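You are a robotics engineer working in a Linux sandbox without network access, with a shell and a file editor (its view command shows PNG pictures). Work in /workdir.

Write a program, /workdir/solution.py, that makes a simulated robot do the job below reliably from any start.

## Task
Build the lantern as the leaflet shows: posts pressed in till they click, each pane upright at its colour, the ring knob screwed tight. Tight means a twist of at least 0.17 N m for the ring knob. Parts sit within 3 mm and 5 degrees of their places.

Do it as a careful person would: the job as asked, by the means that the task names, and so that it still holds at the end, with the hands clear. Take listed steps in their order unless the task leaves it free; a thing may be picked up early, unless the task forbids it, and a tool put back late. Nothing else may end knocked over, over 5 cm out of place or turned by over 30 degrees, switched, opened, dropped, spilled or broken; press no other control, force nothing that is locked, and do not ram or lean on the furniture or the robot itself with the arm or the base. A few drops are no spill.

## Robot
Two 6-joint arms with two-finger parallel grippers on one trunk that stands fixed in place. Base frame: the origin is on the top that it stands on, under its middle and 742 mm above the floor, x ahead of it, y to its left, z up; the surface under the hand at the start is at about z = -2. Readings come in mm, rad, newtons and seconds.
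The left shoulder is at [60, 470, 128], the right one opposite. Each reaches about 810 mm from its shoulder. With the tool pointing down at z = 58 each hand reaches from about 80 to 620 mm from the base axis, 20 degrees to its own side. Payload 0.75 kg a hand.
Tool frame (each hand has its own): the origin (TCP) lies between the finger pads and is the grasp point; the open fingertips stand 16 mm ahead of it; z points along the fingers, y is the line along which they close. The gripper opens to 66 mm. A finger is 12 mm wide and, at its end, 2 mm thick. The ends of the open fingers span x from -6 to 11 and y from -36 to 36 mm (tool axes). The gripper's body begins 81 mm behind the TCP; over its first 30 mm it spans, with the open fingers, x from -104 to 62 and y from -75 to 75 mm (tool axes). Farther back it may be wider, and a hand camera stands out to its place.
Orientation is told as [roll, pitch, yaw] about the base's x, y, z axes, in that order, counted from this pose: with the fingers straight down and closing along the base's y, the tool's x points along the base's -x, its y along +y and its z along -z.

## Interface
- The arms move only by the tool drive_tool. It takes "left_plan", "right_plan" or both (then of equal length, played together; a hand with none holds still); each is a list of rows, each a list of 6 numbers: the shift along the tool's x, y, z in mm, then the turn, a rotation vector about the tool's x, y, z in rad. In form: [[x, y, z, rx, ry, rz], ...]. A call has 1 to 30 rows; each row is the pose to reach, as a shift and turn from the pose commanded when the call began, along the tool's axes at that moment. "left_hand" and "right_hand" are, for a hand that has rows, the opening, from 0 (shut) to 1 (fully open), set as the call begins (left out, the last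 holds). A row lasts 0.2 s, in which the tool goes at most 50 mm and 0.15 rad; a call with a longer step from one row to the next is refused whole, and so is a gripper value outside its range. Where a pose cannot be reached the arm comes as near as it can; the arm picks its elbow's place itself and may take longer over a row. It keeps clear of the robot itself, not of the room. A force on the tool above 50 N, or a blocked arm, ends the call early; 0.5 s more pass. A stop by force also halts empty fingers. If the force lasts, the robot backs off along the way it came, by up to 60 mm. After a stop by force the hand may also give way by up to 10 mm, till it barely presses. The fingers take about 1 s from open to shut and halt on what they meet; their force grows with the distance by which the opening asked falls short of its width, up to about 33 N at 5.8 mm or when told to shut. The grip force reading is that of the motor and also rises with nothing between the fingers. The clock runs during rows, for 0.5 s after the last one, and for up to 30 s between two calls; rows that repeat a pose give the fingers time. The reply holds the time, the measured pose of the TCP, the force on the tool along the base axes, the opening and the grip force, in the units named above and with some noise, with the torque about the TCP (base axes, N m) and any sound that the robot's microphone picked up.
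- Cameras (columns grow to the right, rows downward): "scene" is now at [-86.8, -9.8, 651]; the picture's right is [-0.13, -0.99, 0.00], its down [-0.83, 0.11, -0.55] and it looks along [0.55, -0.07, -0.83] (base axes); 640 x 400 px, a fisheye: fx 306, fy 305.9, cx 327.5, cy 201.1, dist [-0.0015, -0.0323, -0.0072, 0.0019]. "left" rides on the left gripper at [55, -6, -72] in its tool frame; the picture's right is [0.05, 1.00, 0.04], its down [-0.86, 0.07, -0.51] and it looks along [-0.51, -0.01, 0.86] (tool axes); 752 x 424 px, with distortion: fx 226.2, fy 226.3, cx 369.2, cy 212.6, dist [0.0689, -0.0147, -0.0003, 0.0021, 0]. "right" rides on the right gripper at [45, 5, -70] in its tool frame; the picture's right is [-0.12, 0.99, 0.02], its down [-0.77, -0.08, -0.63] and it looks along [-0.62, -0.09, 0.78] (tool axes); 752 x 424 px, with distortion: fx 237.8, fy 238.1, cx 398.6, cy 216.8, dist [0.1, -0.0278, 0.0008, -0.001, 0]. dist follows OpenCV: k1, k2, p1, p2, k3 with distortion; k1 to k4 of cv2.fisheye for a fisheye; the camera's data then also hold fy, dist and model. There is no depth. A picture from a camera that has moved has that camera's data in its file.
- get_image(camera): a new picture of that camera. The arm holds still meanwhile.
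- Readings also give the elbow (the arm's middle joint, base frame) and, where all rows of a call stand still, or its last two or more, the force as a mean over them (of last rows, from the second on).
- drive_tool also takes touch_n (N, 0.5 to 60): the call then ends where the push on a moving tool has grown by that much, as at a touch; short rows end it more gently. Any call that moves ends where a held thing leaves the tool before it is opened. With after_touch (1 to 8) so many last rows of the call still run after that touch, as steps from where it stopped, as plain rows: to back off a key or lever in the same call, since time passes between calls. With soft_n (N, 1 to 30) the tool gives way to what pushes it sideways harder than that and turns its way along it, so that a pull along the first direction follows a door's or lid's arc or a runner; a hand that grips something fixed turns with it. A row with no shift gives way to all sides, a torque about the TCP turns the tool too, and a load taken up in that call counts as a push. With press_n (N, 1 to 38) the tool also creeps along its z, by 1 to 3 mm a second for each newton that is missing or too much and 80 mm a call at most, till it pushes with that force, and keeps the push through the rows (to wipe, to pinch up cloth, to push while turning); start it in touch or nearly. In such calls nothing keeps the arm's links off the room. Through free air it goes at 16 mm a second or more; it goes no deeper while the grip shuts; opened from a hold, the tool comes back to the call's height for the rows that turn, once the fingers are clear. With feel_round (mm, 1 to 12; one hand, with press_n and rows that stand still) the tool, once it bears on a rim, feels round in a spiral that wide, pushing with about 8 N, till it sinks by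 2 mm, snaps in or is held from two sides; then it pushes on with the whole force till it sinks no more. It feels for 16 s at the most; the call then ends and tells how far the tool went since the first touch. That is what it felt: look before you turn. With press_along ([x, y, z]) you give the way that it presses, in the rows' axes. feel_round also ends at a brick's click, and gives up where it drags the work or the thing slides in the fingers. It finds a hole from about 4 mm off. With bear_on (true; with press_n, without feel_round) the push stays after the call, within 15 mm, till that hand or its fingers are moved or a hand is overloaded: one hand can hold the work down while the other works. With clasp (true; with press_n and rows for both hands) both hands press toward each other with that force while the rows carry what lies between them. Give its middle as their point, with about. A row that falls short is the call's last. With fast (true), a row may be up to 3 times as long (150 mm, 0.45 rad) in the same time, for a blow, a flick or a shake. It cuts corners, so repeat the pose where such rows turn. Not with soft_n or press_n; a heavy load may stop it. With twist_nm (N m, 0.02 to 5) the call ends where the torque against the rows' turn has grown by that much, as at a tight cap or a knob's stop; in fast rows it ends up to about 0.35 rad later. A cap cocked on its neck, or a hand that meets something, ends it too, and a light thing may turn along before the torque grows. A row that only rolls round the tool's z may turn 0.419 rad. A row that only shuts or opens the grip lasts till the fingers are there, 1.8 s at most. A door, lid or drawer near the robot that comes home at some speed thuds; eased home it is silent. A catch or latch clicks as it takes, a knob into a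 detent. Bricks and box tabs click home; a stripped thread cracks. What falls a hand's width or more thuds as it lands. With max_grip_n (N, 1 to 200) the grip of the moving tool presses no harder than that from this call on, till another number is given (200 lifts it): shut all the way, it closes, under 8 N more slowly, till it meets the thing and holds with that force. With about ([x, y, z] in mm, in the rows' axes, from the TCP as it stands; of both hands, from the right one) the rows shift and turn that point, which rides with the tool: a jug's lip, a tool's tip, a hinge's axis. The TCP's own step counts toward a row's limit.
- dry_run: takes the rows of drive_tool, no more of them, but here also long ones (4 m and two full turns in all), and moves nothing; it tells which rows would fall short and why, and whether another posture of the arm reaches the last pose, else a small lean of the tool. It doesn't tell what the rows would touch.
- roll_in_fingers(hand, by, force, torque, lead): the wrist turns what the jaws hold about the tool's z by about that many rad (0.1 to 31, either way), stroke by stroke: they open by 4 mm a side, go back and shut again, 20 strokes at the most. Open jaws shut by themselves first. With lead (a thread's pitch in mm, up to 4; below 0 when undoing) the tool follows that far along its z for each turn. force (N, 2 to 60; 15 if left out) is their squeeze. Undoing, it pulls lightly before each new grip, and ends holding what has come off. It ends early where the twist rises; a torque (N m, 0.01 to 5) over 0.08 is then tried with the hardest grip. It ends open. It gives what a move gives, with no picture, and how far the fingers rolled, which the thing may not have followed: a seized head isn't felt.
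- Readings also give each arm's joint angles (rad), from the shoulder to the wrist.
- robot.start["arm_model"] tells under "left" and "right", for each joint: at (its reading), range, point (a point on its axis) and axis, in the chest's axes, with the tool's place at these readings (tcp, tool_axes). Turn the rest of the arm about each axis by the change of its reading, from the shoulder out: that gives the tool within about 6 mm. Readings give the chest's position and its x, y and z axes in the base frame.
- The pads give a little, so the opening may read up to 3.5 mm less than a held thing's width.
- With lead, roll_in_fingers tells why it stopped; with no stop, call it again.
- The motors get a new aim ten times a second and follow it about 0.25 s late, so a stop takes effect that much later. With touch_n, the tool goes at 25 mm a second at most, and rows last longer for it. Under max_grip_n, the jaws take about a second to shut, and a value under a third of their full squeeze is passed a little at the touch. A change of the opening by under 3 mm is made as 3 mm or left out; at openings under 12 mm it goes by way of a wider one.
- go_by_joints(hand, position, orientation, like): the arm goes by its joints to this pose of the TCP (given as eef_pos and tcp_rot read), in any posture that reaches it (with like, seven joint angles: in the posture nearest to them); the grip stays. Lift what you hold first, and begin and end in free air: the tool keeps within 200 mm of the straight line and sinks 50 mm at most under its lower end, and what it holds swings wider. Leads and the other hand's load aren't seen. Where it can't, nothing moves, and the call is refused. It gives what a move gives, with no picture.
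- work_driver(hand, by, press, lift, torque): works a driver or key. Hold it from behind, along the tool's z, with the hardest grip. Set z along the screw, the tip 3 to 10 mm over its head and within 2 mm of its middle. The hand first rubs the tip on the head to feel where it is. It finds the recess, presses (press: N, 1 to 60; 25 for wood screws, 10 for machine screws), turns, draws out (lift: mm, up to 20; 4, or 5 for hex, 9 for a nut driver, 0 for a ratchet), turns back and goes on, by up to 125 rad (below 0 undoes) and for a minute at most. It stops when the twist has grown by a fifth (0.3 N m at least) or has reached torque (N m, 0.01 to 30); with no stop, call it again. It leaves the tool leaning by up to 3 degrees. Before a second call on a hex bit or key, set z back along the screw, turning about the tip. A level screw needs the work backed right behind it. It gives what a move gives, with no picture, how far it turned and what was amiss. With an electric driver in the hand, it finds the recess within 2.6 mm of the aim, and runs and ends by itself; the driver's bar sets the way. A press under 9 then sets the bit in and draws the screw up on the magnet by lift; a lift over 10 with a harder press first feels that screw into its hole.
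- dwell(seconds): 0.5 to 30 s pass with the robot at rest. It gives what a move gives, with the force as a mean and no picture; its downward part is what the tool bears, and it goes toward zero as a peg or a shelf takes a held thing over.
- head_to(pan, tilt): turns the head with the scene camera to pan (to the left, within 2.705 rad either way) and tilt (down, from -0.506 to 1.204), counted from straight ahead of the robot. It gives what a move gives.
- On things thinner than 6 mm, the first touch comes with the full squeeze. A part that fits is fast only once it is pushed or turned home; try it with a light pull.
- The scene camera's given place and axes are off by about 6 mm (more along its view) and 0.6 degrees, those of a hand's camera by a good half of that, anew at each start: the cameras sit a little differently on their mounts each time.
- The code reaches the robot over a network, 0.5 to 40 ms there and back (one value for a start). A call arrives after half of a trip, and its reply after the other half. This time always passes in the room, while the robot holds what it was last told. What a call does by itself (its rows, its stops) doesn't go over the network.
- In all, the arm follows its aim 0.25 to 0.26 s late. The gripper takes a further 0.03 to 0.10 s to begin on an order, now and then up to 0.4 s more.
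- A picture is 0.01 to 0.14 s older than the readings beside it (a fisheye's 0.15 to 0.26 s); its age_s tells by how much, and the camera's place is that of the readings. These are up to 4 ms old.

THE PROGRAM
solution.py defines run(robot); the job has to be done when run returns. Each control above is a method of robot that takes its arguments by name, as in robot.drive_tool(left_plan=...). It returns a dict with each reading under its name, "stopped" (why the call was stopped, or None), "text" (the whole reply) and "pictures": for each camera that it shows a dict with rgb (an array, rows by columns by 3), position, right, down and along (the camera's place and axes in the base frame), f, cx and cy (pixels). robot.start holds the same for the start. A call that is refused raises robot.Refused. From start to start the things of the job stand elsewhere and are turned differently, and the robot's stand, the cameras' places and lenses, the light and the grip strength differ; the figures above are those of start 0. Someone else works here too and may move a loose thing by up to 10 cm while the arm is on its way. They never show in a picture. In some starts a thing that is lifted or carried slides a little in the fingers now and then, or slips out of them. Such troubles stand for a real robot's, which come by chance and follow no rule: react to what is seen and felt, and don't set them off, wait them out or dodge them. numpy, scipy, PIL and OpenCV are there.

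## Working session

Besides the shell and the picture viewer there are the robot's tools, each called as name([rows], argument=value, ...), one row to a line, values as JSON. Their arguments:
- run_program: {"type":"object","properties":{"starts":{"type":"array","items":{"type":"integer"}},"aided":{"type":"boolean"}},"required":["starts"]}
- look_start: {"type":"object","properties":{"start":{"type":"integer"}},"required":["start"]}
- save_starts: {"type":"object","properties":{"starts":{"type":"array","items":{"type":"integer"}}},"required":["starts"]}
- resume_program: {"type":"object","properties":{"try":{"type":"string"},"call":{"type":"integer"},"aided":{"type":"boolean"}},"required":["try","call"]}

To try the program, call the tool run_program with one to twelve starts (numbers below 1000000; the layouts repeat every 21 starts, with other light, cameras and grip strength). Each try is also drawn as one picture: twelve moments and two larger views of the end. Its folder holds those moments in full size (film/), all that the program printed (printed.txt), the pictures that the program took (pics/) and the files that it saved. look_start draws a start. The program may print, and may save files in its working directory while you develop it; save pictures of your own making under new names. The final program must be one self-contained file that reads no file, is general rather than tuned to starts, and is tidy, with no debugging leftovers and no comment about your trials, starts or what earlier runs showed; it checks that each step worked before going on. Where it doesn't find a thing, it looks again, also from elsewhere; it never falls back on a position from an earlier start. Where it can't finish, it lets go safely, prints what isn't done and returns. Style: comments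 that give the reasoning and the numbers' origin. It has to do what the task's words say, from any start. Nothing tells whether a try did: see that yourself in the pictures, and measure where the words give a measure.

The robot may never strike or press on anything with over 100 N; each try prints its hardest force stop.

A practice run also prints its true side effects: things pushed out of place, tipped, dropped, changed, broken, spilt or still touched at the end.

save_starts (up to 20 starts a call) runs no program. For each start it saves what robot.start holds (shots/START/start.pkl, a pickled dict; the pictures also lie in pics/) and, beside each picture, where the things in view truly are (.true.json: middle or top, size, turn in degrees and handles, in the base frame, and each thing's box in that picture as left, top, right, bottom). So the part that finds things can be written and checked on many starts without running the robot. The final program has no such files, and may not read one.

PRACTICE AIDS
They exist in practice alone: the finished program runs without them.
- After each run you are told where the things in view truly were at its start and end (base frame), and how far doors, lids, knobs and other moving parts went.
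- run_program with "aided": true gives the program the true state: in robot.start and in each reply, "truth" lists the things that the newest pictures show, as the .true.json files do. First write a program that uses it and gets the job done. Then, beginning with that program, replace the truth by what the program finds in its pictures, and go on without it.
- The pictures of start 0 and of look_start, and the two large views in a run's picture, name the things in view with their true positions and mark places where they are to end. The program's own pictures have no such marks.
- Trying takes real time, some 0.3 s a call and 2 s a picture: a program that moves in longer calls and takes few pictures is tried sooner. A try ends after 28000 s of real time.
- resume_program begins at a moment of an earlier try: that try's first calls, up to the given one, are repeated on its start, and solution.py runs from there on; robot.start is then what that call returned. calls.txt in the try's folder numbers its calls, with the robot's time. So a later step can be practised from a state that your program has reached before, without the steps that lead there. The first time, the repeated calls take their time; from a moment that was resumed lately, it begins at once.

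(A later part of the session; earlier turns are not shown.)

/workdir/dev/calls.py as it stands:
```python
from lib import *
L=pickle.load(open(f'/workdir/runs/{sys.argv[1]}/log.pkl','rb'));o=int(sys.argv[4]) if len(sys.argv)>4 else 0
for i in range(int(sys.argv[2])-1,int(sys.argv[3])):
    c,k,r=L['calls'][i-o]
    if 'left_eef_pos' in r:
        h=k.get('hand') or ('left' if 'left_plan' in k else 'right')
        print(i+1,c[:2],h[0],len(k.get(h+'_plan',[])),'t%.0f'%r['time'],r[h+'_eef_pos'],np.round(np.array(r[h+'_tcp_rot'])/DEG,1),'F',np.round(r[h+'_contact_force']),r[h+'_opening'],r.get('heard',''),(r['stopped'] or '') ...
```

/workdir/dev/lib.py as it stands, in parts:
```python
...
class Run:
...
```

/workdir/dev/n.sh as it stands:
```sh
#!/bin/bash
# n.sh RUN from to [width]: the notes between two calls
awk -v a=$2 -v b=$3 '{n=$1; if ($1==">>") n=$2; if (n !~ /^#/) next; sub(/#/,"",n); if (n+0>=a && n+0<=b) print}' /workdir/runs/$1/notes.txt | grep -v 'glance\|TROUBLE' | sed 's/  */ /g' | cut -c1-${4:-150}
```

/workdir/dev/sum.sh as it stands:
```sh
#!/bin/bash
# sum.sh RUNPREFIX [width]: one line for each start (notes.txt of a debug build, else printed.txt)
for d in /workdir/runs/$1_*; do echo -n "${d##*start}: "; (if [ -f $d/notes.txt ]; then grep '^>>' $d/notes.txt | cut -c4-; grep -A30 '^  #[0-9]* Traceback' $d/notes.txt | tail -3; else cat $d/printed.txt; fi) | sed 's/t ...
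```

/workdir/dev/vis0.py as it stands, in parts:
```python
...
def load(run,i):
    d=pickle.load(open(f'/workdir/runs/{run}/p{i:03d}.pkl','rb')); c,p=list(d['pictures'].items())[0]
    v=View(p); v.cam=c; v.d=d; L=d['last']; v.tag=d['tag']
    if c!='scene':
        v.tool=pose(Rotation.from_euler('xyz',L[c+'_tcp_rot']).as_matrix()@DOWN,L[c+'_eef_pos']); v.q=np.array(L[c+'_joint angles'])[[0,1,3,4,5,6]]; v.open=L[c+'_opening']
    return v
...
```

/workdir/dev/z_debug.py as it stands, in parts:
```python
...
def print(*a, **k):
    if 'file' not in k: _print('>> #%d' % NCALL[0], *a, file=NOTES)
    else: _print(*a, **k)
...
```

run_program(starts=[90,99,100,101,102,103,104,105,106,107,111,115])

```text
start 90: the program ran to its end; ended at 1633 s after 865 calls; force stops 0; side effects: none; picture: runs/027_start90/film.png
truly, at the start (base frame, mm): lantern base middle [277.0, 7.0, 15.0], turned 169.0 degrees; lantern candle middle [115.0, 57.0, 33.0], turned 125.0 degrees; green pane middle [288.0, -306.0, 81.0], turned 176.0 degrees; yellow pane middle [294.0, -219.0, 81.0], turned -4.0 degrees; blue pane middle [291.0, -261.0, 81.0], turned -4.0 degrees; red pane middle [297.0, -174.0, 81.0], turned 176.0 degrees; top frame middle [279.0, 410.0, 5.0], turned 7.0 degrees; copper roof middle [62.0, -233.0, 39.0], turned 152.0 degrees; corner post middle [455.0, 238.0, 96.0], turned -25.0 degrees; corner post middle [435.0, 195.0, 96.0], turned -124.0 degrees; corner post middle [415.0, 152.0, 96.0], turned -24.0 degrees; corner post middle [395.0, 109.0, 96.0], turned 65.0 degrees; ring knob middle [284.0, 178.0, 8.0], turned 120.0 degrees; lantern leaflet middle [540.0, -96.0, 141.0], turned -103.0 degrees; post holder middle [425.0, 174.0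, 10.0], turned -115.0 degrees; pane holder middle [293.0, -240.0, 13.0], turned -94.0 degrees
truly, at the end (base frame, mm): lantern base middle [172.0, -58.0, 15.0], turned -176.0 degrees; yellow pane middle [168.0, 3.0, 97.0], turned -177.0 degrees; red pane middle [112.0, -61.0, 97.0], turned 94.0 degrees; top frame middle [172.0, -58.0, 181.0], turned 3.0 degrees; copper roof middle [172.0, -59.0, 221.0], turned -178.0 degrees; corner post middle [108.0, -1.0, 96.0], turned -176.0 degrees; corner post middle [229.0, 6.0, 96.0], turned -176.0 degrees; corner post middle [116.0, -122.0, 96.0], turned 5.0 degrees; ring knob middle [172.0, -59.0, 279.0], turned 51.0 degrees; pane holder middle [293.0, -240.0, 13.0], turned -94.0 degrees

start 99: the program ran to its end; ended at 1450 s after 822 calls; force stops 0; side effects: none; picture: runs/027_start99/film.png
truly, at the start (base frame, mm): lantern base middle [288.0, -34.0, 17.0], turned -108.0 degrees; lantern candle middle [401.0, -94.0, 34.0], turned -122.0 degrees; green pane middle [323.0, -256.0, 81.0], turned 9.0 degrees; yellow pane middle [316.0, -213.0, 81.0], turned 9.0 degrees; blue pane middle [331.0, -300.0, 81.0], turned 9.0 degrees; red pane middle [338.0, -344.0, 81.0], turned 9.0 degrees; top frame middle [154.0, 136.0, 7.0], turned 174.0 degrees; copper roof middle [405.0, -454.0, 40.0], turned -78.0 degrees; corner post middle [374.0, 269.0, 95.0], turned 93.0 degrees; corner post middle [376.0, 222.0, 95.0], turned 93.0 degrees; corner post middle [378.0, 176.0, 95.0], turned -179.0 degrees; corner post middle [380.0, 130.0, 95.0], turned 93.0 degrees; ring knob middle [286.0, 95.0, 9.0], turned -121.0 degrees; post holder middle [377.0, 199.0, 12.0], turned -87.0 degrees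; pane holder middle [327.0, -280.0, 15.0], turned -81.0 degrees; lantern leaflet middle [584.0, -30.0, 141.0], turned -83.0 degrees
truly, at the end (base frame, mm): lantern base middle [249.0, -92.0, 17.0], turned -106.0 degrees; yellow pane middle [192.0, -76.0, 96.0], turned -106.0 degrees; blue pane middle [264.0, -34.0, 96.0], turned -16.0 degrees; top frame middle [248.0, -93.0, 178.0], turned -106.0 degrees; copper roof middle [247.0, -93.0, 217.0], turned -16.0 degrees; corner post middle [176.0, -133.0, 95.0], turned 74.0 degrees; corner post middle [321.0, -51.0, 95.0], turned 165.0 degrees; corner post middle [208.0, -19.0, 95.0], turned -105.0 degrees; ring knob middle [247.0, -93.0, 273.0], turned -72.0 degrees; pane holder middle [327.0, -280.0, 15.0], turned -81.0 degrees

start 100: the program ran to its end; ended at 1393 s after 751 calls; force stops 1, the hardest at 50 N; side effects: none; picture: runs/027_start100/film.png
truly, at the start (base frame, mm): lantern base middle [204.0, -47.0, 11.0], turned 81.0 degrees; lantern candle middle [421.0, -60.0, 29.0], turned 69.0 degrees; green pane middle [404.0, -242.0, 75.0], turned -53.0 degrees; yellow pane middle [298.0, -321.0, 75.0], turned -53.0 degrees; blue pane middle [369.0, -268.0, 75.0], turned -53.0 degrees; red pane middle [333.0, -295.0, 75.0], turned -53.0 degrees; top frame middle [410.0, 352.0, 1.0], turned 2.0 degrees; copper roof middle [280.0, -595.0, 34.0], turned 55.0 degrees; corner post middle [480.0, 164.0, 90.0], turned 76.0 degrees; corner post middle [468.0, 120.0, 90.0], turned 72.0 degrees; corner post middle [457.0, 75.0, 90.0], turned -95.0 degrees; corner post middle [446.0, 30.0, 90.0], turned -21.0 degrees; ring knob middle [332.0, 59.0, 4.0], turned 55.0 degrees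; post holder middle [463.0, 97.0, 6.0], turned -104.0 degrees; pane holder middle [350.0, -283.0, 9.0], turned -143.0 degrees; lantern leaflet middle [627.0, -114.0, 133.0], turned -92.0 degrees
truly, at the end (base frame, mm): lantern base middle [187.0, -68.0, 11.0], turned 80.0 degrees; green pane middle [129.0, -58.0, 91.0], turned -99.0 degrees; red pane middle [197.0, -10.0, 91.0], turned 170.0 degrees; top frame middle [186.0, -69.0, 172.0], turned -10.0 degrees; copper roof middle [186.0, -70.0, 211.0], turned 79.0 degrees; corner post middle [139.0, 0.0, 90.0], turned 170.0 degrees; corner post middle [254.0, -20.0, 90.0], turned 82.0 degrees; corner post middle [119.0, -116.0, 90.0], turned -100.0 degrees; corner post middle [235.0, -136.0, 90.0], turned -9.0 degrees; ring knob middle [186.0, -70.0, 267.0], turned 24.0 degrees; pane holder middle [350.0, -283.0, 9.0], turned -143.0 degrees; folded red t-shirt middle [282.0, 749.0, 23.0], turned -95.0 degrees

start 101: the program ran to its end; ended at 1446 s after 769 calls; force stops 0; side effects: none; picture: runs/027_start101/film.png
truly, at the start (base frame, mm): lantern base middle [241.0, -53.0, 7.0], turned -178.0 degrees; lantern candle middle [194.0, 57.0, 24.0], turned 10.0 degrees; green pane middle [297.0, -269.0, 68.0], turned 23.0 degrees; yellow pane middle [281.0, -230.0, 68.0], turned 23.0 degrees; blue pane middle [312.0, -305.0, 68.0], turned 23.0 degrees; red pane middle [328.0, -344.0, 68.0], turned 23.0 degrees; top frame middle [304.0, 303.0, -2.0], turned -154.0 degrees; copper roof middle [300.0, -558.0, 29.0], turned -52.0 degrees; corner post middle [469.0, 238.0, 82.0], turned 75.0 degrees; corner post middle [458.0, 196.0, 82.0], turned 75.0 degrees; corner post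 middle [446.0, 153.0, 82.0], turned -14.0 degrees; corner post middle [435.0, 110.0, 82.0], turned 75.0 degrees; ring knob middle [316.0, 109.0, 0.0], turned -171.0 degrees; pane holder middle [304.0, -287.0, 5.0], turned -67.0 degrees; post holder middle [452.0, 174.0, 3.0], turned -105.0 degrees; lantern leaflet middle [621.0, -105.0, 134.0], turned -95.0 degrees
truly, at the end (base frame, mm): lantern base middle [242.0, -52.0, 7.0], turned -178.0 degrees; green pane middle [244.0, -108.0, 83.0], turned 2.0 degrees; yellow pane middle [240.0, 4.0, 83.0], turned -178.0 degrees; blue pane middle [298.0, -50.0, 83.0], turned -88.0 degrees; red pane middle [185.0, -54.0, 83.0], turned 92.0 degrees; top frame middle [241.0, -52.0, 161.0], turned -179.0 degrees; copper roof middle [241.0, -53.0, 198.0], turned -88.0 degrees; corner post middle [183.0, 2.0, 83.0], turned -178.0 degrees; corner post middle [296.0, 6.0, 83.0], turned 2.0 degrees; corner post middle [187.0, -111.0, 83.0], turned 2.0 degrees; corner post middle [300.0, -107.0, 83.0], turned 92.0 degrees; ring knob middle [241.0, -53.0, 252.0], turned -94.0 degrees; pane holder middle [305.0, -288.0, 5.0], turned -67.0 degrees

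start 102: the program ran to its end; ended at 1427 s after 752 calls; force stops 0; side effects: none; picture: runs/027_start102/film.png
truly, at the start (base frame, mm): lantern base middle [288.0, -58.0, 16.0], turned 173.0 degrees; lantern candle middle [180.0, -251.0, 35.0], turned 38.0 degrees; green pane middle [405.0, -287.0, 86.0], turned -1.0 degrees; yellow pane middle [405.0, -335.0, 86.0], turned -1.0 degrees; blue pane middle [406.0, -238.0, 86.0], turned -1.0 degrees; red pane middle [404.0, -384.0, 86.0], turned -1.0 degrees; top frame middle [387.0, 332.0, 5.0], turned -168.0 degrees; copper roof middle [266.0, -560.0, 41.0], turned -125.0 degrees; corner post middle [508.0, 166.0, 103.0], turned 69.0 degrees; corner post middle [493.0, 117.0, 103.0], turned 161.0 degrees; corner post middle [479.0, 68.0, 103.0], turned 71.0 degrees; corner post middle [465.0, 19.0, 103.0], turned -116.0 degrees; ring knob middle [206.0, 109.0, 8.0], turned -36.0 degrees; post holder middle [486.0, 93.0, 11.0], turned -106.0 degrees; pane holder middle [405.0, -313.0, 14.0], turned -91.0 degrees; lantern leaflet middle [629.0, -113.0, 124.0], turned -96.0 degrees
truly, at the end (base frame, mm): lantern base middle [207.0, -115.0, 16.0], turned 173.0 degrees; yellow pane middle [216.0, -50.0, 104.0], turned -7.0 degrees; red pane middle [142.0, -106.0, 104.0], turned 83.0 degrees; top frame middle [206.0, -115.0, 194.0], turned 172.0 degrees; copper roof middle [206.0, -115.0, 236.0], turned -97.0 degrees; corner post middle [151.0, -42.0, 103.0], turned -7.0 degrees; corner post middle [279.0, -58.0, 103.0], turned -96.0 degrees; corner post middle [134.0, -171.0, 103.0], turned -6.0 degrees; corner post middle [263.0, -187.0, 103.0], turned 175.0 degrees; ring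 knob middle [206.0, -115.0, 298.0], turned 180.0 degrees; pane holder middle [405.0, -313.0, 14.0], turned -91.0 degrees

start 103: the program ran to its end; ended at 1514 s after 832 calls; force stops 0; side effects: none; picture: runs/027_start103/film.png
truly, at the start (base frame, mm): lantern base middle [241.0, 11.0, 9.0], turned -154.0 degrees; lantern candle middle [239.0, 136.0, 26.0], turned 20.0 degrees; green pane middle [231.0, -336.0, 71.0], turned 166.0 degrees; yellow pane middle [251.0, -254.0, 71.0], turned -14.0 degrees; blue pane middle [260.0, -216.0, 71.0], turned -14.0 degrees; red pane middle [240.0, -298.0, 71.0], turned 166.0 degrees; top frame middle [234.0, 413.0, 0.0], turned -11.0 degrees; copper roof middle [8.0, -246.0, 32.0], turned -65.0 degrees; corner post middle [435.0, 246.0, 85.0], turned -107.0 degrees; corner post middle [424.0, 203.0, 85.0], turned 75.0 degrees; corner post middle [412.0, 161.0, 85.0], turned 75.0 degrees; corner post middle [400.0, 118.0, 85.0], turned 68.0 degrees; ring knob middle [159.0, 184.0, 2.0], turned 60.0 degrees; lantern leaflet middle [531.0, -49.0, 129.0], turned -101.0 degrees; post holder middle [418.0, 182.0, 5.0], turned -105.0 degrees; pane holder middle [245.0, -276.0, 8.0], turned -104.0 degrees
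truly, at the end (base frame, mm): lantern base middle [223.0, -49.0, 9.0], turned -152.0 degrees; green pane middle [249.0, -98.0, 86.0], turned 28.0 degrees; yellow pane middle [197.0, 1.0, 86.0], turned 28.0 degrees; blue pane middle [273.0, -23.0, 86.0], turned -62.0 degrees; red pane middle [173.0, -75.0, 86.0], turned -62.0 degrees; top frame middle [223.0, -49.0, 164.0], turned 27.0 degrees; copper roof middle [223.0, -49.0, 201.0], turned -64.0 degrees; corner post middle [247.0, 27.0, 85.0], turned -153.0 degrees; corner post middle [147.0, -25.0, 85.0], turned -152.0 degrees; corner post middle [299.0, -72.0, 85.0], turned 118.0 degrees; corner post middle [200.0, -125.0, 85.0], turned 118.0 degrees; ring knob middle [223.0, -49.0, 255.0], turned -112.0 degrees; pane holder middle [245.0, -276.0, 8.0], turned -104.0 degrees

start 104: the program ran to its end; ended at 1458 s after 780 calls; force stops 0; side effects: none; picture: runs/027_start104/film.png
truly, at the start (base frame, mm): lantern base middle [204.0, -25.0, 12.0], turned -54.0 degrees; lantern candle middle [193.0, 116.0, 28.0], turned -66.0 degrees; green pane middle [169.0, -181.0, 72.0], turned -26.0 degrees; yellow pane middle [149.0, -222.0, 72.0], turned -26.0 degrees; blue pane middle [115.0, -294.0, 72.0], turned 154.0 degrees; red pane middle [131.0, -259.0, 72.0], turned 154.0 degrees; top frame middle [431.0, 326.0, 2.0], turned 175.0 degrees; copper roof middle [-141.0, -257.0, 33.0], turned 167.0 degrees; corner post middle [437.0, 151.0, 86.0], turned -47.0 degrees; corner post middle [406.0, 120.0, 86.0], turned 46.0 degrees; corner post middle [376.0, 88.0, 86.0], turned -36.0 degrees; corner post middle [346.0, 57.0, 86.0], turned 139.0 degrees; ring knob middle [102.0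, 166.0, 4.0], turned -17.0 degrees; lantern leaflet middle [394.0, -167.0, 120.0], turned -120.0 degrees; post holder middle [391.0, 104.0, 7.0], turned -134.0 degrees; pane holder middle [141.0, -239.0, 10.0], turned -116.0 degrees
truly, at the end (base frame, mm): lantern base middle [206.0, -43.0, 12.0], turned -54.0 degrees; green pane middle [251.0, -10.0, 86.0], turned 126.0 degrees; yellow pane middle [162.0, -76.0, 86.0], turned 126.0 degrees; blue pane middle [174.0, 1.0, 86.0], turned -144.0 degrees; top frame middle [206.0, -44.0, 163.0], turned 126.0 degrees; copper roof middle [206.0, -45.0, 200.0], turned 126.0 degrees; corner post middle [218.0, 34.0, 86.0], turned -53.0 degrees; corner post middle [129.0, -32.0, 86.0], turned 127.0 degrees; corner post middle [284.0, -55.0, 86.0], turned 36.0 degrees; corner post middle [194.0, -121.0, 86.0], turned -143.0 degrees; ring knob middle [206.0, -45.0, 253.0], turned 81.0 degrees; lantern leaflet middle [394.0, -167.0, 120.0], turned -120.0 degrees

start 105: the program ran to its end; ended at 1482 s after 836 calls; force stops 0; side effects: none; picture: runs/027_start105/film.png
truly, at the start (base frame, mm): lantern base middle [220.0, -166.0, 14.0], turned 169.0 degrees; lantern candle middle [339.0, 56.0, 30.0], turned 126.0 degrees; green pane middle [426.0, -14.0, 74.0], turned 9.0 degrees; yellow pane middle [432.0, -55.0, 74.0], turned 9.0 degrees; blue pane middle [439.0, -96.0, 74.0], turned 9.0 degrees; red pane middle [446.0, -137.0, 74.0], turned 9.0 degrees; top frame middle [251.0, 409.0, 4.0], turned 43.0 degrees; copper roof middle [370.0, -455.0, 35.0], turned -18.0 degrees; corner post middle [418.0, 310.0, 88.0], turned 83.0 degrees; corner post middle [413.0, 266.0, 88.0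], turned -107.0 degrees; corner post middle [407.0, 223.0, 88.0], turned 83.0 degrees; corner post middle [402.0, 180.0, 88.0], turned 172.0 degrees; ring knob middle [233.0, 157.0, 7.0], turned -30.0 degrees; pane holder middle [436.0, -77.0, 12.0], turned -81.0 degrees; post holder middle [410.0, 245.0, 9.0], turned -97.0 degrees; lantern leaflet middle [622.0, -1.0, 137.0], turned -86.0 degrees
truly, at the end (base frame, mm): lantern base middle [219.0, -166.0, 14.0], turned 169.0 degrees; yellow pane middle [231.0, -112.0, 89.0], turned -11.0 degrees; blue pane middle [273.0, -176.0, 89.0], turned 79.0 degrees; red pane middle [165.0, -155.0, 89.0], turned 79.0 degrees; top frame middle [219.0, -165.0, 166.0], turned 169.0 degrees; copper roof middle [220.0, -165.0, 202.0], turned 168.0 degrees; corner post middle [176.0, -100.0, 88.0], turned 169.0 degrees; corner post middle [285.0, -122.0, 88.0], turned -101.0 degrees; corner post middle [154.0, -209.0, 88.0], turned 78.0 degrees; corner post middle [263.0, -231.0, 88.0], turned 79.0 degrees; ring knob middle [220.0, -165.0, 255.0], turned 6.0 degrees; post holder middle [410.0, 245.0, 9.0], turned -97.0 degrees

start 106: the program ran to its end; ended at 1395 s after 791 calls; force stops 0; side effects: none; picture: runs/027_start106/film.png
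truly, at the start (base frame, mm): lantern base middle [217.0, -113.0, 14.0], turned -72.0 degrees; lantern candle middle [495.0, 283.0, 32.0], turned -132.0 degrees; green pane middle [431.0, -217.0, 80.0], turned 8.0 degrees; yellow pane middle [437.0, -263.0, 80.0], turned 8.0 degrees; blue pane middle [418.0, -126.0, 80.0], turned 8.0 degrees; red pane middle [424.0, -171.0, 80.0], turned 8.0 degrees; top frame middle [165.0, 279.0, 3.0], turned 104.0 degrees; copper roof middle [467.0, -458.0, 38.0], turned 110.0 degrees; corner post middle [385.0, 167.0, 95.0], turned 175.0 degrees; corner post middle [386.0, 119.0, 95.0], turned 91.0 degrees; corner post middle [387.0, 71.0, 95.0], turned -90.0 degrees; corner post middle [388.0, 23.0, 95.0], turned 91.0 degrees; ring knob middle [206.0, 63.0, 6.0], turned -66.0 degrees; post holder middle [387.0, 95.0, 8.0], turned -89.0 degrees; pane holder middle [428.0, -196.0, 11.0], turned -82.0 degrees; lantern leaflet middle [610.0, -18.0, 124.0], turned -89.0 degrees
truly, at the end (base frame, mm): lantern base middle [217.0, -113.0, 14.0], turned -72.0 degrees; green pane middle [275.0, -93.0, 96.0], turned 108.0 degrees; yellow pane middle [159.0, -132.0, 96.0], turned -72.0 degrees; blue pane middle [198.0, -54.0, 96.0], turned 18.0 degrees; red pane middle [237.0, -170.0, 96.0], turned 19.0 degrees; top frame middle [216.0, -112.0, 182.0], turned -162.0 degrees; copper roof middle [217.0, -112.0, 222.0], turned -163.0 degrees; corner post middle [178.0, -190.0, 96.0], turned -162.0 degrees; corner post middle [295.0, -152.0, 96.0], turned 109.0 degrees; corner post middle [139.0, -74.0, 96.0], turned -71.0 degrees; corner post middle [256.0, -35.0, 96.0], turned 109.0 degrees; ring knob middle [217.0, -112.0, 281.0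], turned 27.0 degrees

start 107: the program ran to its end; ended at 1426 s after 801 calls; force stops 0; side effects: none; picture: runs/027_start107/film.png
truly, at the start (base frame, mm): lantern base middle [214.0, -148.0, 13.0], turned 175.0 degrees; lantern candle middle [176.0, 11.0, 31.0], turned -14.0 degrees; green pane middle [415.0, -258.0, 77.0], turned 162.0 degrees; yellow pane middle [428.0, -220.0, 77.0], turned 162.0 degrees; blue pane middle [401.0, -301.0, 77.0], turned -18.0 degrees; red pane middle [387.0, -343.0, 77.0], turned -18.0 degrees; top frame middle [177.0, 181.0, 3.0], turned 177.0 degrees; copper roof middle [419.0, -540.0, 36.0], turned 0.0 degrees; corner post middle [443.0, 207.0, 92.0], turned 98.0 degrees; corner post middle [450.0, 161.0, 92.0], turned 98.0 degrees; corner post middle [456.0, 115.0, 92.0], turned 178.0 degrees; corner post middle [463.0, 69.0, 92.0], turned 9.0 degrees; ring knob middle [436.0, -50.0, 5.0], turned 90.0 degrees; post holder middle [453.0, 138.0, 8.0], turned -82.0 degrees; pane holder middle [408.0, -281.0, 11.0], turned -108.0 degrees; lantern leaflet middle [631.0, -135.0, 133.0], turned -96.0 degrees
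truly, at the end (base frame, mm): lantern base middle [214.0, -148.0, 13.0], turned 176.0 degrees; yellow pane middle [219.0, -88.0, 93.0], turned 176.0 degrees; blue pane middle [273.0, -152.0, 93.0], turned -94.0 degrees; red pane middle [154.0, -143.0, 93.0], turned -94.0 degrees; top frame middle [214.0, -147.0, 176.0], turned -95.0 degrees; copper roof middle [214.0, -148.0, 215.0], turned 85.0 degrees; corner post middle [268.0, -211.0, 92.0], turned 85.0 degrees; corner post middle [150.0, -202.0, 92.0], turned 85.0 degrees; corner post middle [277.0, -93.0, 92.0], turned 176.0 degrees; corner post middle [159.0, -84.0, 92.0], turned -4.0 degrees; ring knob middle [214.0, -148.0, 272.0], turned 176.0 degrees; pane holder middle [408.0, -281.0, 11.0], turned -108.0 degrees

start 111: the program ran to its end; ended at 1638 s after 852 calls; force stops 1, the hardest at 61 N; side effects: none; picture: runs/027_start111/film.png
truly, at the start (base frame, mm): lantern base middle [277.0, 7.0, 15.0], turned 169.0 degrees; lantern candle middle [115.0, 57.0, 33.0], turned 125.0 degrees; green pane middle [288.0, -306.0, 81.0], turned 176.0 degrees; yellow pane middle [294.0, -219.0, 81.0], turned -4.0 degrees; blue pane middle [291.0, -261.0, 81.0], turned -4.0 degrees; red pane middle [297.0, -174.0, 81.0], turned 176.0 degrees; top frame middle [279.0, 410.0, 5.0], turned 7.0 degrees; copper roof middle [62.0, -233.0, 39.0], turned 152.0 degrees; corner post middle [455.0, 238.0, 96.0], turned -25.0 degrees; corner post middle [435.0, 195.0, 96.0], turned -124.0 degrees; corner post middle [415.0, 152.0, 96.0], turned -24.0 degrees; corner post middle [395.0, 109.0, 96.0], turned 65.0 degrees; ring knob middle [284.0, 178.0, 8.0], turned 120.0 degrees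; lantern leaflet middle [540.0, -96.0, 141.0], turned -103.0 degrees; pane holder middle [293.0, -240.0, 13.0], turned -94.0 degrees; post holder middle [425.0, 174.0, 10.0], turned -115.0 degrees
truly, at the end (base frame, mm): lantern base middle [148.0, -60.0, 15.0], turned 159.0 degrees; yellow pane middle [170.0, -3.0, 97.0], turned -21.0 degrees; red pane middle [92.0, -38.0, 97.0], turned -111.0 degrees; top frame middle [147.0, -60.0, 181.0], turned -21.0 degrees; copper roof middle [147.0, -59.0, 221.0], turned 158.0 degrees; corner post middle [114.0, 19.0, 96.0], turned -21.0 degrees; corner post middle [226.0, -25.0, 96.0], turned 159.0 degrees; corner post middle [70.0, -94.0, 96.0], turned -21.0 degrees; corner post middle [182.0, -138.0, 96.0], turned 68.0 degrees; ring knob middle [147.0, -59.0, 279.0], turned 147.0 degrees; pane holder middle [292.0, -241.0, 13.0], turned -94.0 degrees

start 115: the program ran to its end; ended at 1568 s after 874 calls; force stops 0; side effects: none; picture: runs/027_start115/film.png
truly, at the start (base frame, mm): lantern base middle [371.0, 17.0, 18.0], turned -80.0 degrees; lantern candle middle [186.0, -87.0, 37.0], turned 180.0 degrees; green pane middle [451.0, -212.0, 87.0], turned -3.0 degrees; yellow pane middle [448.0, -260.0, 87.0], turned -3.0 degrees; blue pane middle [455.0, -115.0, 87.0], turned -3.0 degrees; red pane middle [453.0, -164.0, 87.0], turned -3.0 degrees; top frame middle [279.0, 345.0, 7.0], turned -80.0 degrees; copper roof middle [203.0, -256.0, 43.0], turned 157.0 degrees; corner post middle [434.0, 377.0, 103.0], turned -90.0 degrees; corner post middle [432.0, 326.0, 103.0], turned 98.0 degrees; corner post middle [431.0, 276.0, 103.0], turned 88.0 degrees; corner post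 middle [429.0, 226.0, 103.0], turned 88.0 degrees; ring knob middle [213.0, 193.0, 10.0], turned 137.0 degrees; post holder middle [432.0, 301.0, 12.0], turned -92.0 degrees; pane holder middle [452.0, -190.0, 16.0], turned -93.0 degrees; lantern leaflet middle [630.0, 33.0, 133.0], turned -84.0 degrees
truly, at the end (base frame, mm): lantern base middle [153.0, -101.0, 18.0], turned -57.0 degrees; green pane middle [207.0, -67.0, 104.0], turned 123.0 degrees; yellow pane middle [99.0, -136.0, 104.0], turned 123.0 degrees; blue pane middle [118.0, -47.0, 104.0], turned 33.0 degrees; top frame middle [153.0, -102.0, 193.0], turned -57.0 degrees; copper roof middle [154.0, -102.0, 236.0], turned -147.0 degrees; corner post middle [172.0, -13.0, 104.0], turned -147.0 degrees; corner post middle [64.0, -82.0, 104.0], turned 35.0 degrees; corner post middle [242.0, -120.0, 104.0], turned 123.0 degrees; corner post middle [134.0, -190.0, 104.0], turned 34.0 degrees; ring knob middle [154.0, -102.0, 297.0], turned -68.0 degrees; post holder middle [431.0, 301.0, 12.0], turned -92.0 degrees
```

```bash
cd /workdir/dev; ./sum.sh 027 300; grep -h "deeper" ../runs/027_*/notes.txt | sed 's/[][]/ /g' | awk '{d=$9-($5>$8?$5:$8); printf "%.0f ", d}'; echo; grep -n "passed its limit" ../runs/027_*/notes.txt | cut -c1-110
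```

```text
100: slide;nfw-r;twist 0.43;off 1.6;off 0.8;BUILT;
101: nfw-r;nfw-r;mv candle;twist 0.51;off 1.2;off 0.8;BUILT;
102: slide;twist 0.54;off 1.0;BUILT;
103: slide;nfw-r;mv candle;twist 0.56;off 0.7;BUILT;
104: slide;#134 going on without another view: the right camera has nowhere to look from;#254 going on without another view: the right camera has nowhere to look from;#534 !the right arm was stopped: stopped in row 10 (right hand): the held thing left the tool; the commanded pose is now the measured one;
105: nfw-r;mv candle;twist 0.46;off 1.8;off 0.3;BUILT;
106: mv candle;twist 0.51;off 1.5;off 0.5;BUILT;
107: nfw-r;nfw-r;mv ring knob;#582 !the ring knob is not seen in the hand;twist 0.54;off 2.9;off 0.5;BUILT;
111: #51 !the ring knob has been moved;mv candle;slide;twist 0.51;off 1.8;off 0.8;BUILT;
115: mv roof;mv candle;slide;nfw-r;nfw-r;twist 0.45;off 3.0;off 0.7;BUILT;
90: mv candle;slide;#92 !the left arm was stopped: stopped in row 15 (left hand): the held thing left the tool; the commanded pose is now the measured one;#92 the base has slipped out of the hand;#95 looking for the base;slide;slide;#161 going on without another view: the right camera has nowhere to loo
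99: slide;nfw-r;#249 !the candle has been moved;twist 0.56;off 1.5;off 0.8;BUILT;
18 19 13 24 36 25 21 37 14 15 15 15 14 21 25 36 15 26 21 22 23 13 23 15 20 16 18 16 16 14 12 15 14 18 -1 24 19 16 14 14 14 26 15 19 14 22 20 20 16 
../runs/027_start100/notes.txt:252:  #722 drive_tool stopped in row 20 (right hand): the force on the tool pas
../runs/027_start111/notes.txt:296:  #812 drive_tool stopped in row 2 (right hand): the force on the tool pass
```

```bash
cd /workdir/dev; grep -h -B1 "deeper" ../runs/027_start101/notes.txt ../runs/027_start111/notes.txt | sed 's/  */ /g' | grep -v '^--' | cut -c1-110; python calls.py 027_start100 716 728 | cut -c1-130; python calls.py 027_start111 804 818 | cut -c1-130
```

```text
 #346 miss post 3 pic 131 right m0.48 n21 s0
 #346 deeper [ 0.37 -0.94 103.96 0.44 -0.65 100.05] 140.2 [4.1 7.4 5.3]
 #382 dipped 5 [ 0.29 0.09 130.02 0.29 0.53 130.44] 140.1 [3.4 7.4 5. ]
 #385 deeper [ 0.1 0.03 114.06 0.11 0.34 114.99] 140.1 [3. 6. 4.3]
 #423 dipped 5 [ 0.79 0.38 132.71 0.79 0.55 133.04] 140.0 [2.8 8.5 4.8]
 #426 deeper [ 0.56 0.29 118.11 0.57 0.33 119.42] 140.0 [2. 8.9 5.2]
 #468 dipped 5 [ -0.21 -1.02 127.33 -0.21 -0.93 127.17] 140.0 [ 2.5 12.3 5.4]
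 #471 deeper [ 0.93 -0.57 103.32 0.93 -0.38 102.81] 140.0 [0.8 8.3 4.7]
 #351 dipped 5 [ -0.49 0.09 144.48 -0.49 -0.17 145.49] 151.3 [1.8 4.5 4.4]
 #354 deeper [ 0.34 0.17 137.03 0.34 0. 136.86] 151.3 [ 4. 10.6 6.1]
 #392 dipped 5 [ -0.52 -0.07 143.79 -0.52 0.48 144.89] 151.2 [1. 6.5 3.7]
 #395 deeper [ -0.44 -0.95 132.68 -0.43 -0.25 133.47] 151.2 [1.1 5.6 2.9]
 #467 dipped 5 [ -2.54 -0.51 146.34 -2.53 -0.52 147.32] 151.1 [-0.8 4.4 10.3]
 #470 deeper [-13.93 -5.49 145.78 -13.72 -6.56 152.51] 151.1 [ 0. -3.6 8.1]
 #484 dipped 8 [ 0.6 -0.63 141.34 0.6 -0.62 140.47] 151.1 [ 0.2 -2.2 -0.1]
 #487 deeper [ -0.02 -0.11 127.29 -0. -0.42 125.41] 151.1 [-0.9 5.9 4.3]
 #536 dipped 5 [ -0.16 -0.59 139.83 -0.15 -0.18 139.34] 151.0 [2.9 7.9 2.7]
 #539 deeper [ -0.37 -0.06 132.31 -0.36 0.18 132.39] 151.0 [ 8.1 16. 7.2]
716 dr r 2 t1317 [184.4, -65.4, 281.5] [  1.    1.  -17.3] F [ 0.  0. -0.] 56.5  
718 dr r 30 t1324 [184.0, -65.3, 279.8] [ -0.9  -1.3 162. ] F [1. 1. 1.] 56.5  
719 dr r 2 t1325 [184.0, -65.3, 279.8] [ -0.9  -1.3 162. ] F [-0.  1. -1.] 56.5  
720 dr r 2 t1327 [183.3, -64.8, 280.6] [ -1.3  -1.3 162.1] F [0. 3. 0.] 0.0  
721 dr r 6 t1329 [183.4, -64.8, 280.4] [ -1.3  -1.3 162.1] F [1. 4. 7.] 0.0  
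722 dr r 27 t1334 [184.8, -64.9, 280.4] [ 1.8 -0.5 40.1] F [-1. -3. -0.] 0.0  stopped in row 20 (right hand): the forc
723 go r 0 t1335 [184.8, -64.8, 280.4] [ 1.8 -0.5 40.1] F [2. 6. 5.] 0.0  
724 dr r 6 t1337 [185.1, -64.9, 279.9] [ 1.8 -0.4 40.1] F [ 1.  2. 14.] 0.0  
725 dr r 3 t1338 [185.3, -64.9, 279.8] [ 1.8 -0.4 37.9] F [-0. -2. 12.] 0.0  
726 dr r 3 t1339 [185.4, -64.9, 279.8] [ 1.8 -0.3 34.8] F [-0. -2. 11.] 0.0  
727 dr r 3 t1340 [185.5, -65.0, 279.8] [ 1.8 -0.2 32.4] F [-1. -1. 11.] 0.0  
728 dr r 3 t1341 [185.5, -65.1, 279.8] [ 1.8 -0.1 29.7] F [ 0. -2. 11.] 0.0  
804 dr r 6 t1536 [140.2, -52.6, 294.6] [  3.5   2.1 -10.9] F [ 1.  2. -1.] 0.0  
805 dr r 2 t1538 [140.0, -52.4, 294.7] [  3.5   2.2 -10.9] F [1. 4. 1.] 57.7  
807 dr r 30 t1545 [139.7, -51.8, 292.7] [ -3.2  -2.  170.3] F [ 0. -3. -0.] 57.7  
808 dr r 2 t1546 [139.7, -51.8, 292.7] [ -3.2  -2.  170.3] F [-0. -3.  0.] 57.7  
809 dr r 2 t1547 [137.6, -51.5, 294.4] [ -3.6  -2.2 170.9] F [1. 1. 2.] 0.0  
810 dr r 6 t1549 [137.6, -51.3, 294.4] [ -3.6  -2.2 170.9] F [ 2.  9. 15.] 0.0  
811 dr r 27 t1558 [140.3, -52.2, 293.7] [  3.3   2.1 -10.4] F [1. 2. 6.] 0.0  
812 dr r 6 t1559 [138.3, -52.2, 293.7] [  3.2   2.2 -10.5] F [-0. -5. -3.] 0.0  stopped in row 2 (right hand): the force
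813 dr r 2 t1561 [139.1, -51.8, 293.6] [  3.3   2.2 -10.5] F [1. 5. 4.] 58.0  
815 dr r 30 t1568 [140.1, -52.0, 295.6] [ -3.9  -1.9 170.5] F [2. 8. 4.] 58.0  
816 dr r 2 t1569 [140.1, -51.5, 295.7] [ -4.   -1.9 170.7] F [ 3. 10.  7.] 58.0  
817 go r 0 t1570 [136.9, -51.3, 292.9] [ -3.5  -1.9 170.7] F [0. 0. 3.] 58.0  
818 go r 0 t1571 [138.6, -52.2, 292.5] [ -3.3  -2.  170.5] F [ 0.  0. -2.] 58.0  
```

```bash
cd /workdir/dev; grep "^>>" ../runs/027_start104/notes.txt | tail -6 | cut -c1-140;  ./n.sh 027_start104 526 545 130; grep "^>>" ../runs/027_start90/notes.txt | tail -8 | cut -c1-140
```

```text
>> #534 the roof has slipped out of the hand
>> #537 looking for the roof
>> #544 trying again: the roof has been moved
>> #767 the ring knob took a twist of 0.54 N m, as the wrist reads it
>> #773 the roof is 0.9 mm off the base's axis
>> #780 The lantern is built.
 #530 settled 1 0.62
 #531 gripped roof 30.4 31.288863273004942 33.5 [ 4.12 -4.53 0.05]
 #533 in hand [ 0.92 -0. -0.27 0.01 0.2 -0.15]
 #534 drive_tool stopped in row 10 (right hand): the held thing left the tool; the commanded pose is now the measured one
>> #534 trying again: the right arm was stopped: stopped in row 10 (right hand): the held thing left the tool; the commanded pose 
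>> #534 the roof has slipped out of the hand
>> #537 looking for the roof
 #538 spotted roof [ -89.43 -234.08 -3.39] 0.76
 #538 pick roof right 10.0
 #544 miss roof pic 204 right m0.02 n108 s1
 #544 miss roof pic 204 right m0.02 n122 s2
 #544 miss roof pic 204 right m0.05 n110 s4
 #544 spotted roof [ 0.12 -204.03 -3.34] 0.91
>> #544 trying again: the roof has been moved
>> #92 the base has slipped out of the hand
>> #95 looking for the base
>> #96 sliding the base within reach
>> #115 sliding the base within reach
>> #161 going on without another view: the right camera has nowhere to look from
>> #851 the ring knob took a twist of 0.51 N m, as the wrist reads it
>> #859 the roof is 0.5 mm off the base's axis
>> #865 The lantern is built.
```

```bash
cd /workdir/dev; grep "^  #.*passed its limit" ../runs/0[12]*/notes.txt | sed 's/.*runs\///; s/\/notes.txt//; s/drive_tool stopped in//; s/the force on the tool passed its limit//; s/(the readings.*//' | tail -20; cat > t52.py <<'E'
from lib import *
for run,cs in (('027_start111',(811,812)),('027_start100',(722,))):
    L=pickle.load(open(f'/workdir/runs/{run}/log.pkl','rb'))
    for c in cs:
        k=L['calls'][c-1];r=k[2];print(run,c,{a:(np.array(b)[[0,1,-1]].round(3).tolist() if 'plan' in a else b) for a,b in k[1].items()});print([l for l in r['text'].splitlines() if not l.startswith(('left','chest','head'))])
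E
python t52.py; ./n.sh 027_start111 790 835 120 | grep -v settled; ./n.sh 027_start100 705 735 120 | grep -v settled
```

```text
017_start5:  #768  row 3 (right hand):  at 50 N 
023_start57:  #604  row 6 (right hand):  at 50 N 
023_start59:  #143  row 5 (left hand):  at 50 N 
025_start64:  #681  row 5 (right hand):  at 50 N 
026_start96:  #354  row 12 (right hand):  at 54 N 
027_start100:  #722  row 20 (right hand):  at 50 N 
027_start111:  #812  row 2 (right hand):  at 61 N 
027_start111 811 {'right_plan': [[0.0, 0.0, 0.0, -0.0, 0.0, 0.118], [0.0, 0.0, 0.0, -0.0, 0.0, 0.235], [0.0, 0.0, 0.0, -0.0, -0.0, -3.11]], 'twist_nm': 0.1}
['time: 1558.5', 'right_eef_pos: [140.3, -52.2, 293.7]', 'right_tcp_rot: [0.058, 0.037, -0.182]', 'right_contact_force: [1.0, 2.0, 5.8]', 'right_wrist_torque: [-0.26, -0.13, 0.08]', 'right_opening: 0.0', 'right_grip_force: 31.2', 'right_joint angles: [1.363, 0.232, 0.0, 1.047, 0.04, 1.806, 1.555]', 'right_elbow: [86.0, -346.0, 405.9]', "right joints allow a turn about the tool's z of: [1.396, -4.538]"]
027_start111 812 {'right_plan': [[-0.697, -0.294, -2.082, -0.005, -0.001, -0.003], [-1.392, -0.6, -4.164, -0.01, -0.002, -0.006], [-2.316, -1.026, -6.94, -0.017, -0.003, -0.01]]}
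['time: 1559.4', 'right_eef_pos: [138.3, -52.2, 293.7]', 'right_tcp_rot: [0.056, 0.038, -0.183]', 'right_contact_force: [-0.5, -5.1, -3.4]', 'right_wrist_torque: [0.14, -0.08, -0.07]', 'right_opening: 0.0', 'right_grip_force: 31.8', 'right_joint angles: [1.367, 0.232, 0.0, 1.047, 0.042, 1.808, 1.56]', 'right_elbow: [86.0, -346.0, 405.9]', "right joints allow a turn about the tool's z of: [1.396, -4.538]", 'stops so far: 1, the hardest at 61 N', 'stopped in row 2 (right hand): the force on the tool passed its limit at 61 N (the readings are from after the stop); the commanded pose is now the measured one']
027_start100 722 {'right_plan': [[0.0, 0.0, 0.0, -0.0, -0.0, 0.116], [0.0, 0.0, 0.0, -0.0, -0.0, 0.232], [0.0, 0.0, 0.0, -0.0, 0.0, 3.13]], 'twist_nm': 0.1}
['time: 1334.3', 'right_eef_pos: [184.8, -64.9, 280.4]', 'right_tcp_rot: [0.032, -0.009, 0.7]', 'right_contact_force: [-1.1, -2.7, -0.2]', 'right_wrist_torque: [0.16, 0.11, -0.04]', 'right_opening: 0.0', 'right_grip_force: 32.2', 'right_joint angles: [1.262, 0.237, 0.0, 1.082, 0.023, 1.798, 0.567]', 'right_elbow: [99.0, -348.0, 405.9]', "right joints allow a turn about the tool's z of: [2.443, -3.491]", 'stops so far: 1, the hardest at 50 N', 'stopped in row 20 (right hand): the force on the tool passed its limit at 50 N (the readings are from after the stop); the commanded pose is now the measured one']
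 #793 MARK stroke t=1500 cpu=236
 #798 knob [[0.17 0.06 0.87]] 169.5833030004786 [144.7 -62.99 251.4 ] 158.61074872177522
 #801 MARK stroke t=1523 cpu=237
 #806 knob [[0.22 0.1 0.39]] -10.325394937461558 [144.58 -63.28 250.93] 158.90984652836167
 #809 MARK stroke t=1547 cpu=237
 #812 drive_tool stopped in row 2 (right hand): the force on the tool passed its limit at 61 N (the readings are from af
 #814 knob [[ 0.3 -0.02 -0.22]] 169.78946532150078 [142.67 -62.84 250.28] 158.2775590809613
 #820 MARK stroke t=1573 cpu=237
 #822 drive_tool stopped in row 3 (right hand): the torque grew by the amount asked; the commanded pose is now the measu
 #825 twist 0.24 -1.382 [-0.6 -4.5 11.4] 0.0 
 #826 twist 0.24 -1.347 [ 1.8 5.9 19.1] 0.0 
 #827 twist 0.24 -1.310 [ 0.2 -0.2 13. ] 0.0 
 #828 twist 0.28 -1.278 [-0.4 -0.5 12.5] 0.0 
 #829 twist 0.25 -1.247 [ 0.1 1. 15.1] 0.0 
 #830 twist 0.27 -1.214 [ 1.7 3.8 15.2] 0.0 
 #831 twist 0.25 -1.187 [ 1.3 5.4 18.1] 0.0 
 #832 twist 0.51 -1.177 [ 2. 2.6 15. ] 0.0 
>> #832 the ring knob took a twist of 0.51 N m, as the wrist reads it
 #706 knob [[0.18 0.24 1.02]] -17.892767973191685 [186.18 -69.85 241.61] 80.04370454294406
 #712 MARK stroke t=1303 cpu=153
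 #717 knob [[0.2 0.27 0.72]] 161.77646953194193 [186.19 -69.41 241.29] 79.40984190101102
 #720 MARK stroke t=1327 cpu=153
 #722 drive_tool stopped in row 20 (right hand): the force on the tool passed its limit at 50 N (the readings are from a
 #725 twist 0.13 0.604 [-0.1 -1.9 11.5] 0.0 
 #726 twist 0.21 0.658 [-0.2 -1.6 11.4] 0.0 
 #727 twist 0.17 0.699 [-0.6 -1.4 11.4] 0.0 
 #728 twist 0.21 0.746 [ 0.2 -2.5 11.3] 0.0 
 #729 twist 0.24 0.787 [-0.6 -2.8 10.8] 0.0 
 #730 twist 0.22 0.822 [-1. -2.3 11.2] 0.0 
 #731 twist 0.43 0.843 [ 0.2 -0.7 12.3] 0.0 
>> #731 the ring knob took a twist of 0.43 N m, as the wrist reads it
```

```bash
cd /workdir/dev; python calls.py 017_start5 765 769 | cut -c1-110;  python calls.py 023_start57 602 605 | cut -c1-110; python calls.py 025_start64 672 683 | cut -c1-110; grep -n "def on_ring" -A22 ../src/k_reach.py; grep -n "def knob_shape" -A22 ../src/c_shapes.py; grep -n "def fingers_shape" -A20 ../src/c_shapes.py;  grep -n "STROKE =" -B2 ../src/*.py; cat resume.sh; cat ../runs/027_start111/calls.txt | sed -n '808,816p' | cut -c1-200
```

```text
602 dr r 4 t1050 [254.3, -95.4, 291.6] [-1.5  0.2  5. ] F [ 6. 12.  7.] 57.0  
603 dr r 2 t1051 [254.8, -95.7, 291.7] [-1.5  0.   5. ] F [5. 9. 4.] 0.0  
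604 dr r 6 t1053 [254.7, -95.2, 291.7] [-1.2  0.1  5.2] F [-3. -4.  0.] 0.0  stopped in row 6 (right hand): th
605 dr r 5 t1055 [254.2, -95.9, 291.7] [ -1.3  -0.7 -26.9] F [-4. -7. -1.] 0.0  
672 dr r 6 t1280 [222.2, -108.3, 292.7] [ -1.6   4.  140. ] F [ 1. -0. 14.] 0.0  
673 dr r 3 t1281 [222.2, -108.3, 292.7] [ -1.9   3.9 137.9] F [ 3.  6. 20.] 0.0  
674 dr r 3 t1282 [222.2, -108.3, 292.7] [ -2.    3.8 135.6] F [ 1.  0. 14.] 0.0  
675 dr r 3 t1283 [222.2, -108.3, 292.7] [ -2.1   3.8 135.2] F [ 1.  0. 14.] 0.0  
676 dr r 6 t1285 [222.2, -108.2, 292.7] [ -2.1   3.9 135.7] F [-0. -2.  1.] 0.0  
678 dr l 2 t1286 [304.2, 471.7, 378.8] [  1.5 -15.7   2.2] F [-2.  1. -3.] 65.7  
679 dr l 23 t1292 [115.2, -3.0, 213.0] [-34.2 -12.9   7.8] F [-0. -0.  5.] 65.7  
681 dr l 28 t1295 [137.8, 9.8, 219.7] [-26.9 -17.3  -2.2] F [ 1. -5.  4.] 65.7  stopped in row 5 (right hand):
682 dr l 24 t1300 [281.4, 47.6, 123.3] [  -8.2  -50.1 -100.7] F [-5.  7.  2.] 65.7  
683 go l 0 t1301 [282.1, 47.4, 123.3] [  -8.1  -50.2 -100.7] F [ 5. -4.  1.] 65.7  
81:    def on_ring(self, knob):
82-        """The tool's pose for screwing: the fingertips meet inside the ring, 3 mm above its lowest part."""
83-        return knob @ shift(z=NECK_TOP * self.world.scale + 3 + FINGERTIP) @ FINGERS_DOWN
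84-
85-    def screwing(self):
86-        """The ease of screwing the knob down, and the hand that has it."""
87-        world, options = self.world, []
88-        way = shift(z=np.linspace(0, LIFT, 4)) @ self.on_ring(world.on(self.roof, self.knob.home))
89-        for hand, side in SIDE.items():
90-            q = np.repeat(inverse(hand, way)[None], 8, axis=0)
91-            q[..., 5] = side * np.linspace(-STROKE, STROKE + 0.6, 8)[:, None]
92-            space = Space(world, hand, FULL_OPENING, [self.knob], loaded=False, alone=True)
93-            options.append((ease(space, q).min(), hand))
94-        return max(options)
95-
96-    def share_out_sockets(self):
97-        """Gives each post its socket, the farthest first, so that the arm never reaches over a post."""
98-        world = self.world
99-        shoulder = min(SHOULDER.values(), key=lambda T: gap(T, world.pose(self.post_holder))[0])
100-        free = [seat for seat in POST_SEATS
101-                if all(gap(seat, post.home)[0] > 1 for post in self.posts if post.parent is self.base)]
102-        free.sort(key=lambda seat: -gap(shoulder, world.on(self.base, seat))[0])
103-        for post, seat in zip([post for post in self.posts if post.parent is not self.base], free):
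189:def knob_shape(neck=7.0, ring_middle=35.2, ring=16.8, wire=2.4):
190-    shape, ring_pose = Shape(), shift(z=ring_middle) @ turn(x=np.pi / 2)
191-    shape.drum(NUT_RADIUS, 0, NUT_HEIGHT, 20, 6)
192-    shape.solid(disc(NUT_RADIUS - 1, NUT_HEIGHT), disc(neck, NECK_TOP))
193-    shape.circle(shift(z=NECK_TOP), neck, 8)
194-    shape.circle(ring_pose, ring, 22, wire)
195-    for T in ring_pose @ turn(z=np.arange(6) * np.pi / 3) @ shift(0.94 * ring):  # six bars within the wire
196-        shape.solid(apply(T, box(1, ring / 2, -1, 1)))
197-    shape.spot("brass", np.vstack([disc(7, 7, 5), apply(ring_pose, disc(ring, 0, 6))]))
198-    shape.spot("table", [[0, 0, ring_middle], [26, 0, 10], [-26, 0, 10]])
199-    return shape
200-
201-
202-def holder_shape(half_x, half_y, height):
203-    shape = Shape()
204-    shape.block(half_x, half_y, 0, height, 9, 14, 2)
205-    shape.solid(box(half_x, half_y, 0, height))
206-    x, y = combinations(np.linspace(8 - half_x, half_x - 8, 5), [8 - half_y, half_y - 8])
207-    shape.spot("pine", vector(x, y, height))
208-    shape.spot("table", vector(1.3 * x, y * (half_y + 25) / (half_y - 8), 0))
209-    return shape
210-
211-
212:def fingers_shape(opening):
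213-    """The straight edges of both fingers that their own camera sees, and the fingers' bulk."""
214-    shape = Shape()
215-    for side in (-1, 1):
216-        def at(*points):
217-            return (np.array(points) + [0, opening / 2, 0]) * [1, side, 1]
218-        tip = at((8.2, 0, 16.3), (-1.7, 0, 16.3), (8.2, 2, 16.3), (-1.7, 2, 16.3))
219-        knee = at((16, 5, -34), (-20, 5, -34), (18.4, 24.2, -34), (-20, 24.2, -34))
220-        bulge = at(*itertools.product((24, -25), (6.5, 27.5), (-41,)), *itertools.product((25, -33), (7, 28), (-70,)))
221-        shape.line(*at((8.17, 2.05, 16.3), (17.5, 22.3, -29.8)), 14)
222-        shape.line(*at((-2.3, 0.1, 14.4), (-25.5, 6.7, -49.3)), 14)
223-        shape.line(*at((8.17, -0.1, 16.3), (-2.3, -0.1, 16.4)), 5)
224-        shape.solid(tip, knee)
225-        shape.solid(knee, bulge)
226-    return shape
227-
228-
229-def leaflet_shape(half=210.0, depth=193.0, height=266.0):
230-    """The board leans back along y. Its size varies apart from the kit's, so its solid is made larger."""
231-    def on_board(x, up):
232-        return vector(x, np.multiply(up, depth), np.multiply(up, height))
../src/k_reach.py-5-LIFT = 40.0  # enough to draw a post or a pane out of its holder, or the fingers off the knob's ring
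../src/k_reach.py-6-EXTRA_MOVE = 0.7  # what it costs a plan to move a thing once more, against the awkwardness of its steps
../src/k_reach.py:7:STROKE = np.pi / 2  # to screw, the wrist rolls from minus this to plus this: the ring looks the same at both ends
#!/bin/bash
# resume.sh RUN CALL trial.py : builds a solution whose trial gets the job as it was at the mark with that call number
cd /workdir; python - "$1" "$2" > /tmp/blob.py <<'P'
import sys,pickle,zlib,base64
L=pickle.load(open(f'/workdir/runs/{sys.argv[1]}/log.pkl','rb'))
m=[m for m in L['marks'] if pickle.loads(m)['call']==int(sys.argv[2])][-1]
print('BLOB=%r'%base64.b64encode(zlib.compress(m)))
P
dev/build.sh /tmp/blob.py $3
808 1545.5 s drive_tool
809 1547.3 s drive_tool
810 1549.0 s drive_tool
811 1558.5 s drive_tool
812 1559.4 s drive_tool
813 1561.1 s drive_tool
814 1561.2 s get_image
815 1568.1 s drive_tool
816 1569.1 s drive_toolTraceback (most recent call last):
  File "/workdir/dev/calls.py", line 4, in <module>
    c,k,r=L['calls'][i-o]
          ~~~~~~~~~~^^^^^
IndexError: list index out of range
```

```bash
cd /workdir/dev; ./n.sh 027_start111 832 850 120 | grep -v settled; python - <<'E'
from lib import *
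r=Run('027_start111');print([(e['call'],e['pic']['camera']) for e in r.L['pics'][-10:]])
E
```

```text
 #832 twist 0.51 -1.177 [ 2. 2.6 15. ] 0.0 
>> #832 the ring knob took a twist of 0.51 N m, as the wrist reads it
>> #840 the roof is 1.8 mm off the base's axis
>> #846 the roof is 0.8 mm off the base's axis
 #849 knob [[ 0.21 -0.04 0.15]] 146.16375581145124 [142.89 -61.44 250.4 ] 158.7517821837839
 #850 MARK tight t=1625 cpu=243
[(789, 'right'), (798, 'right'), (806, 'right'), (814, 'right'), (834, 'right'), (838, 'left'), (840, 'left'), (844, 'left'), (846, 'left'), (849, 'right')]
```

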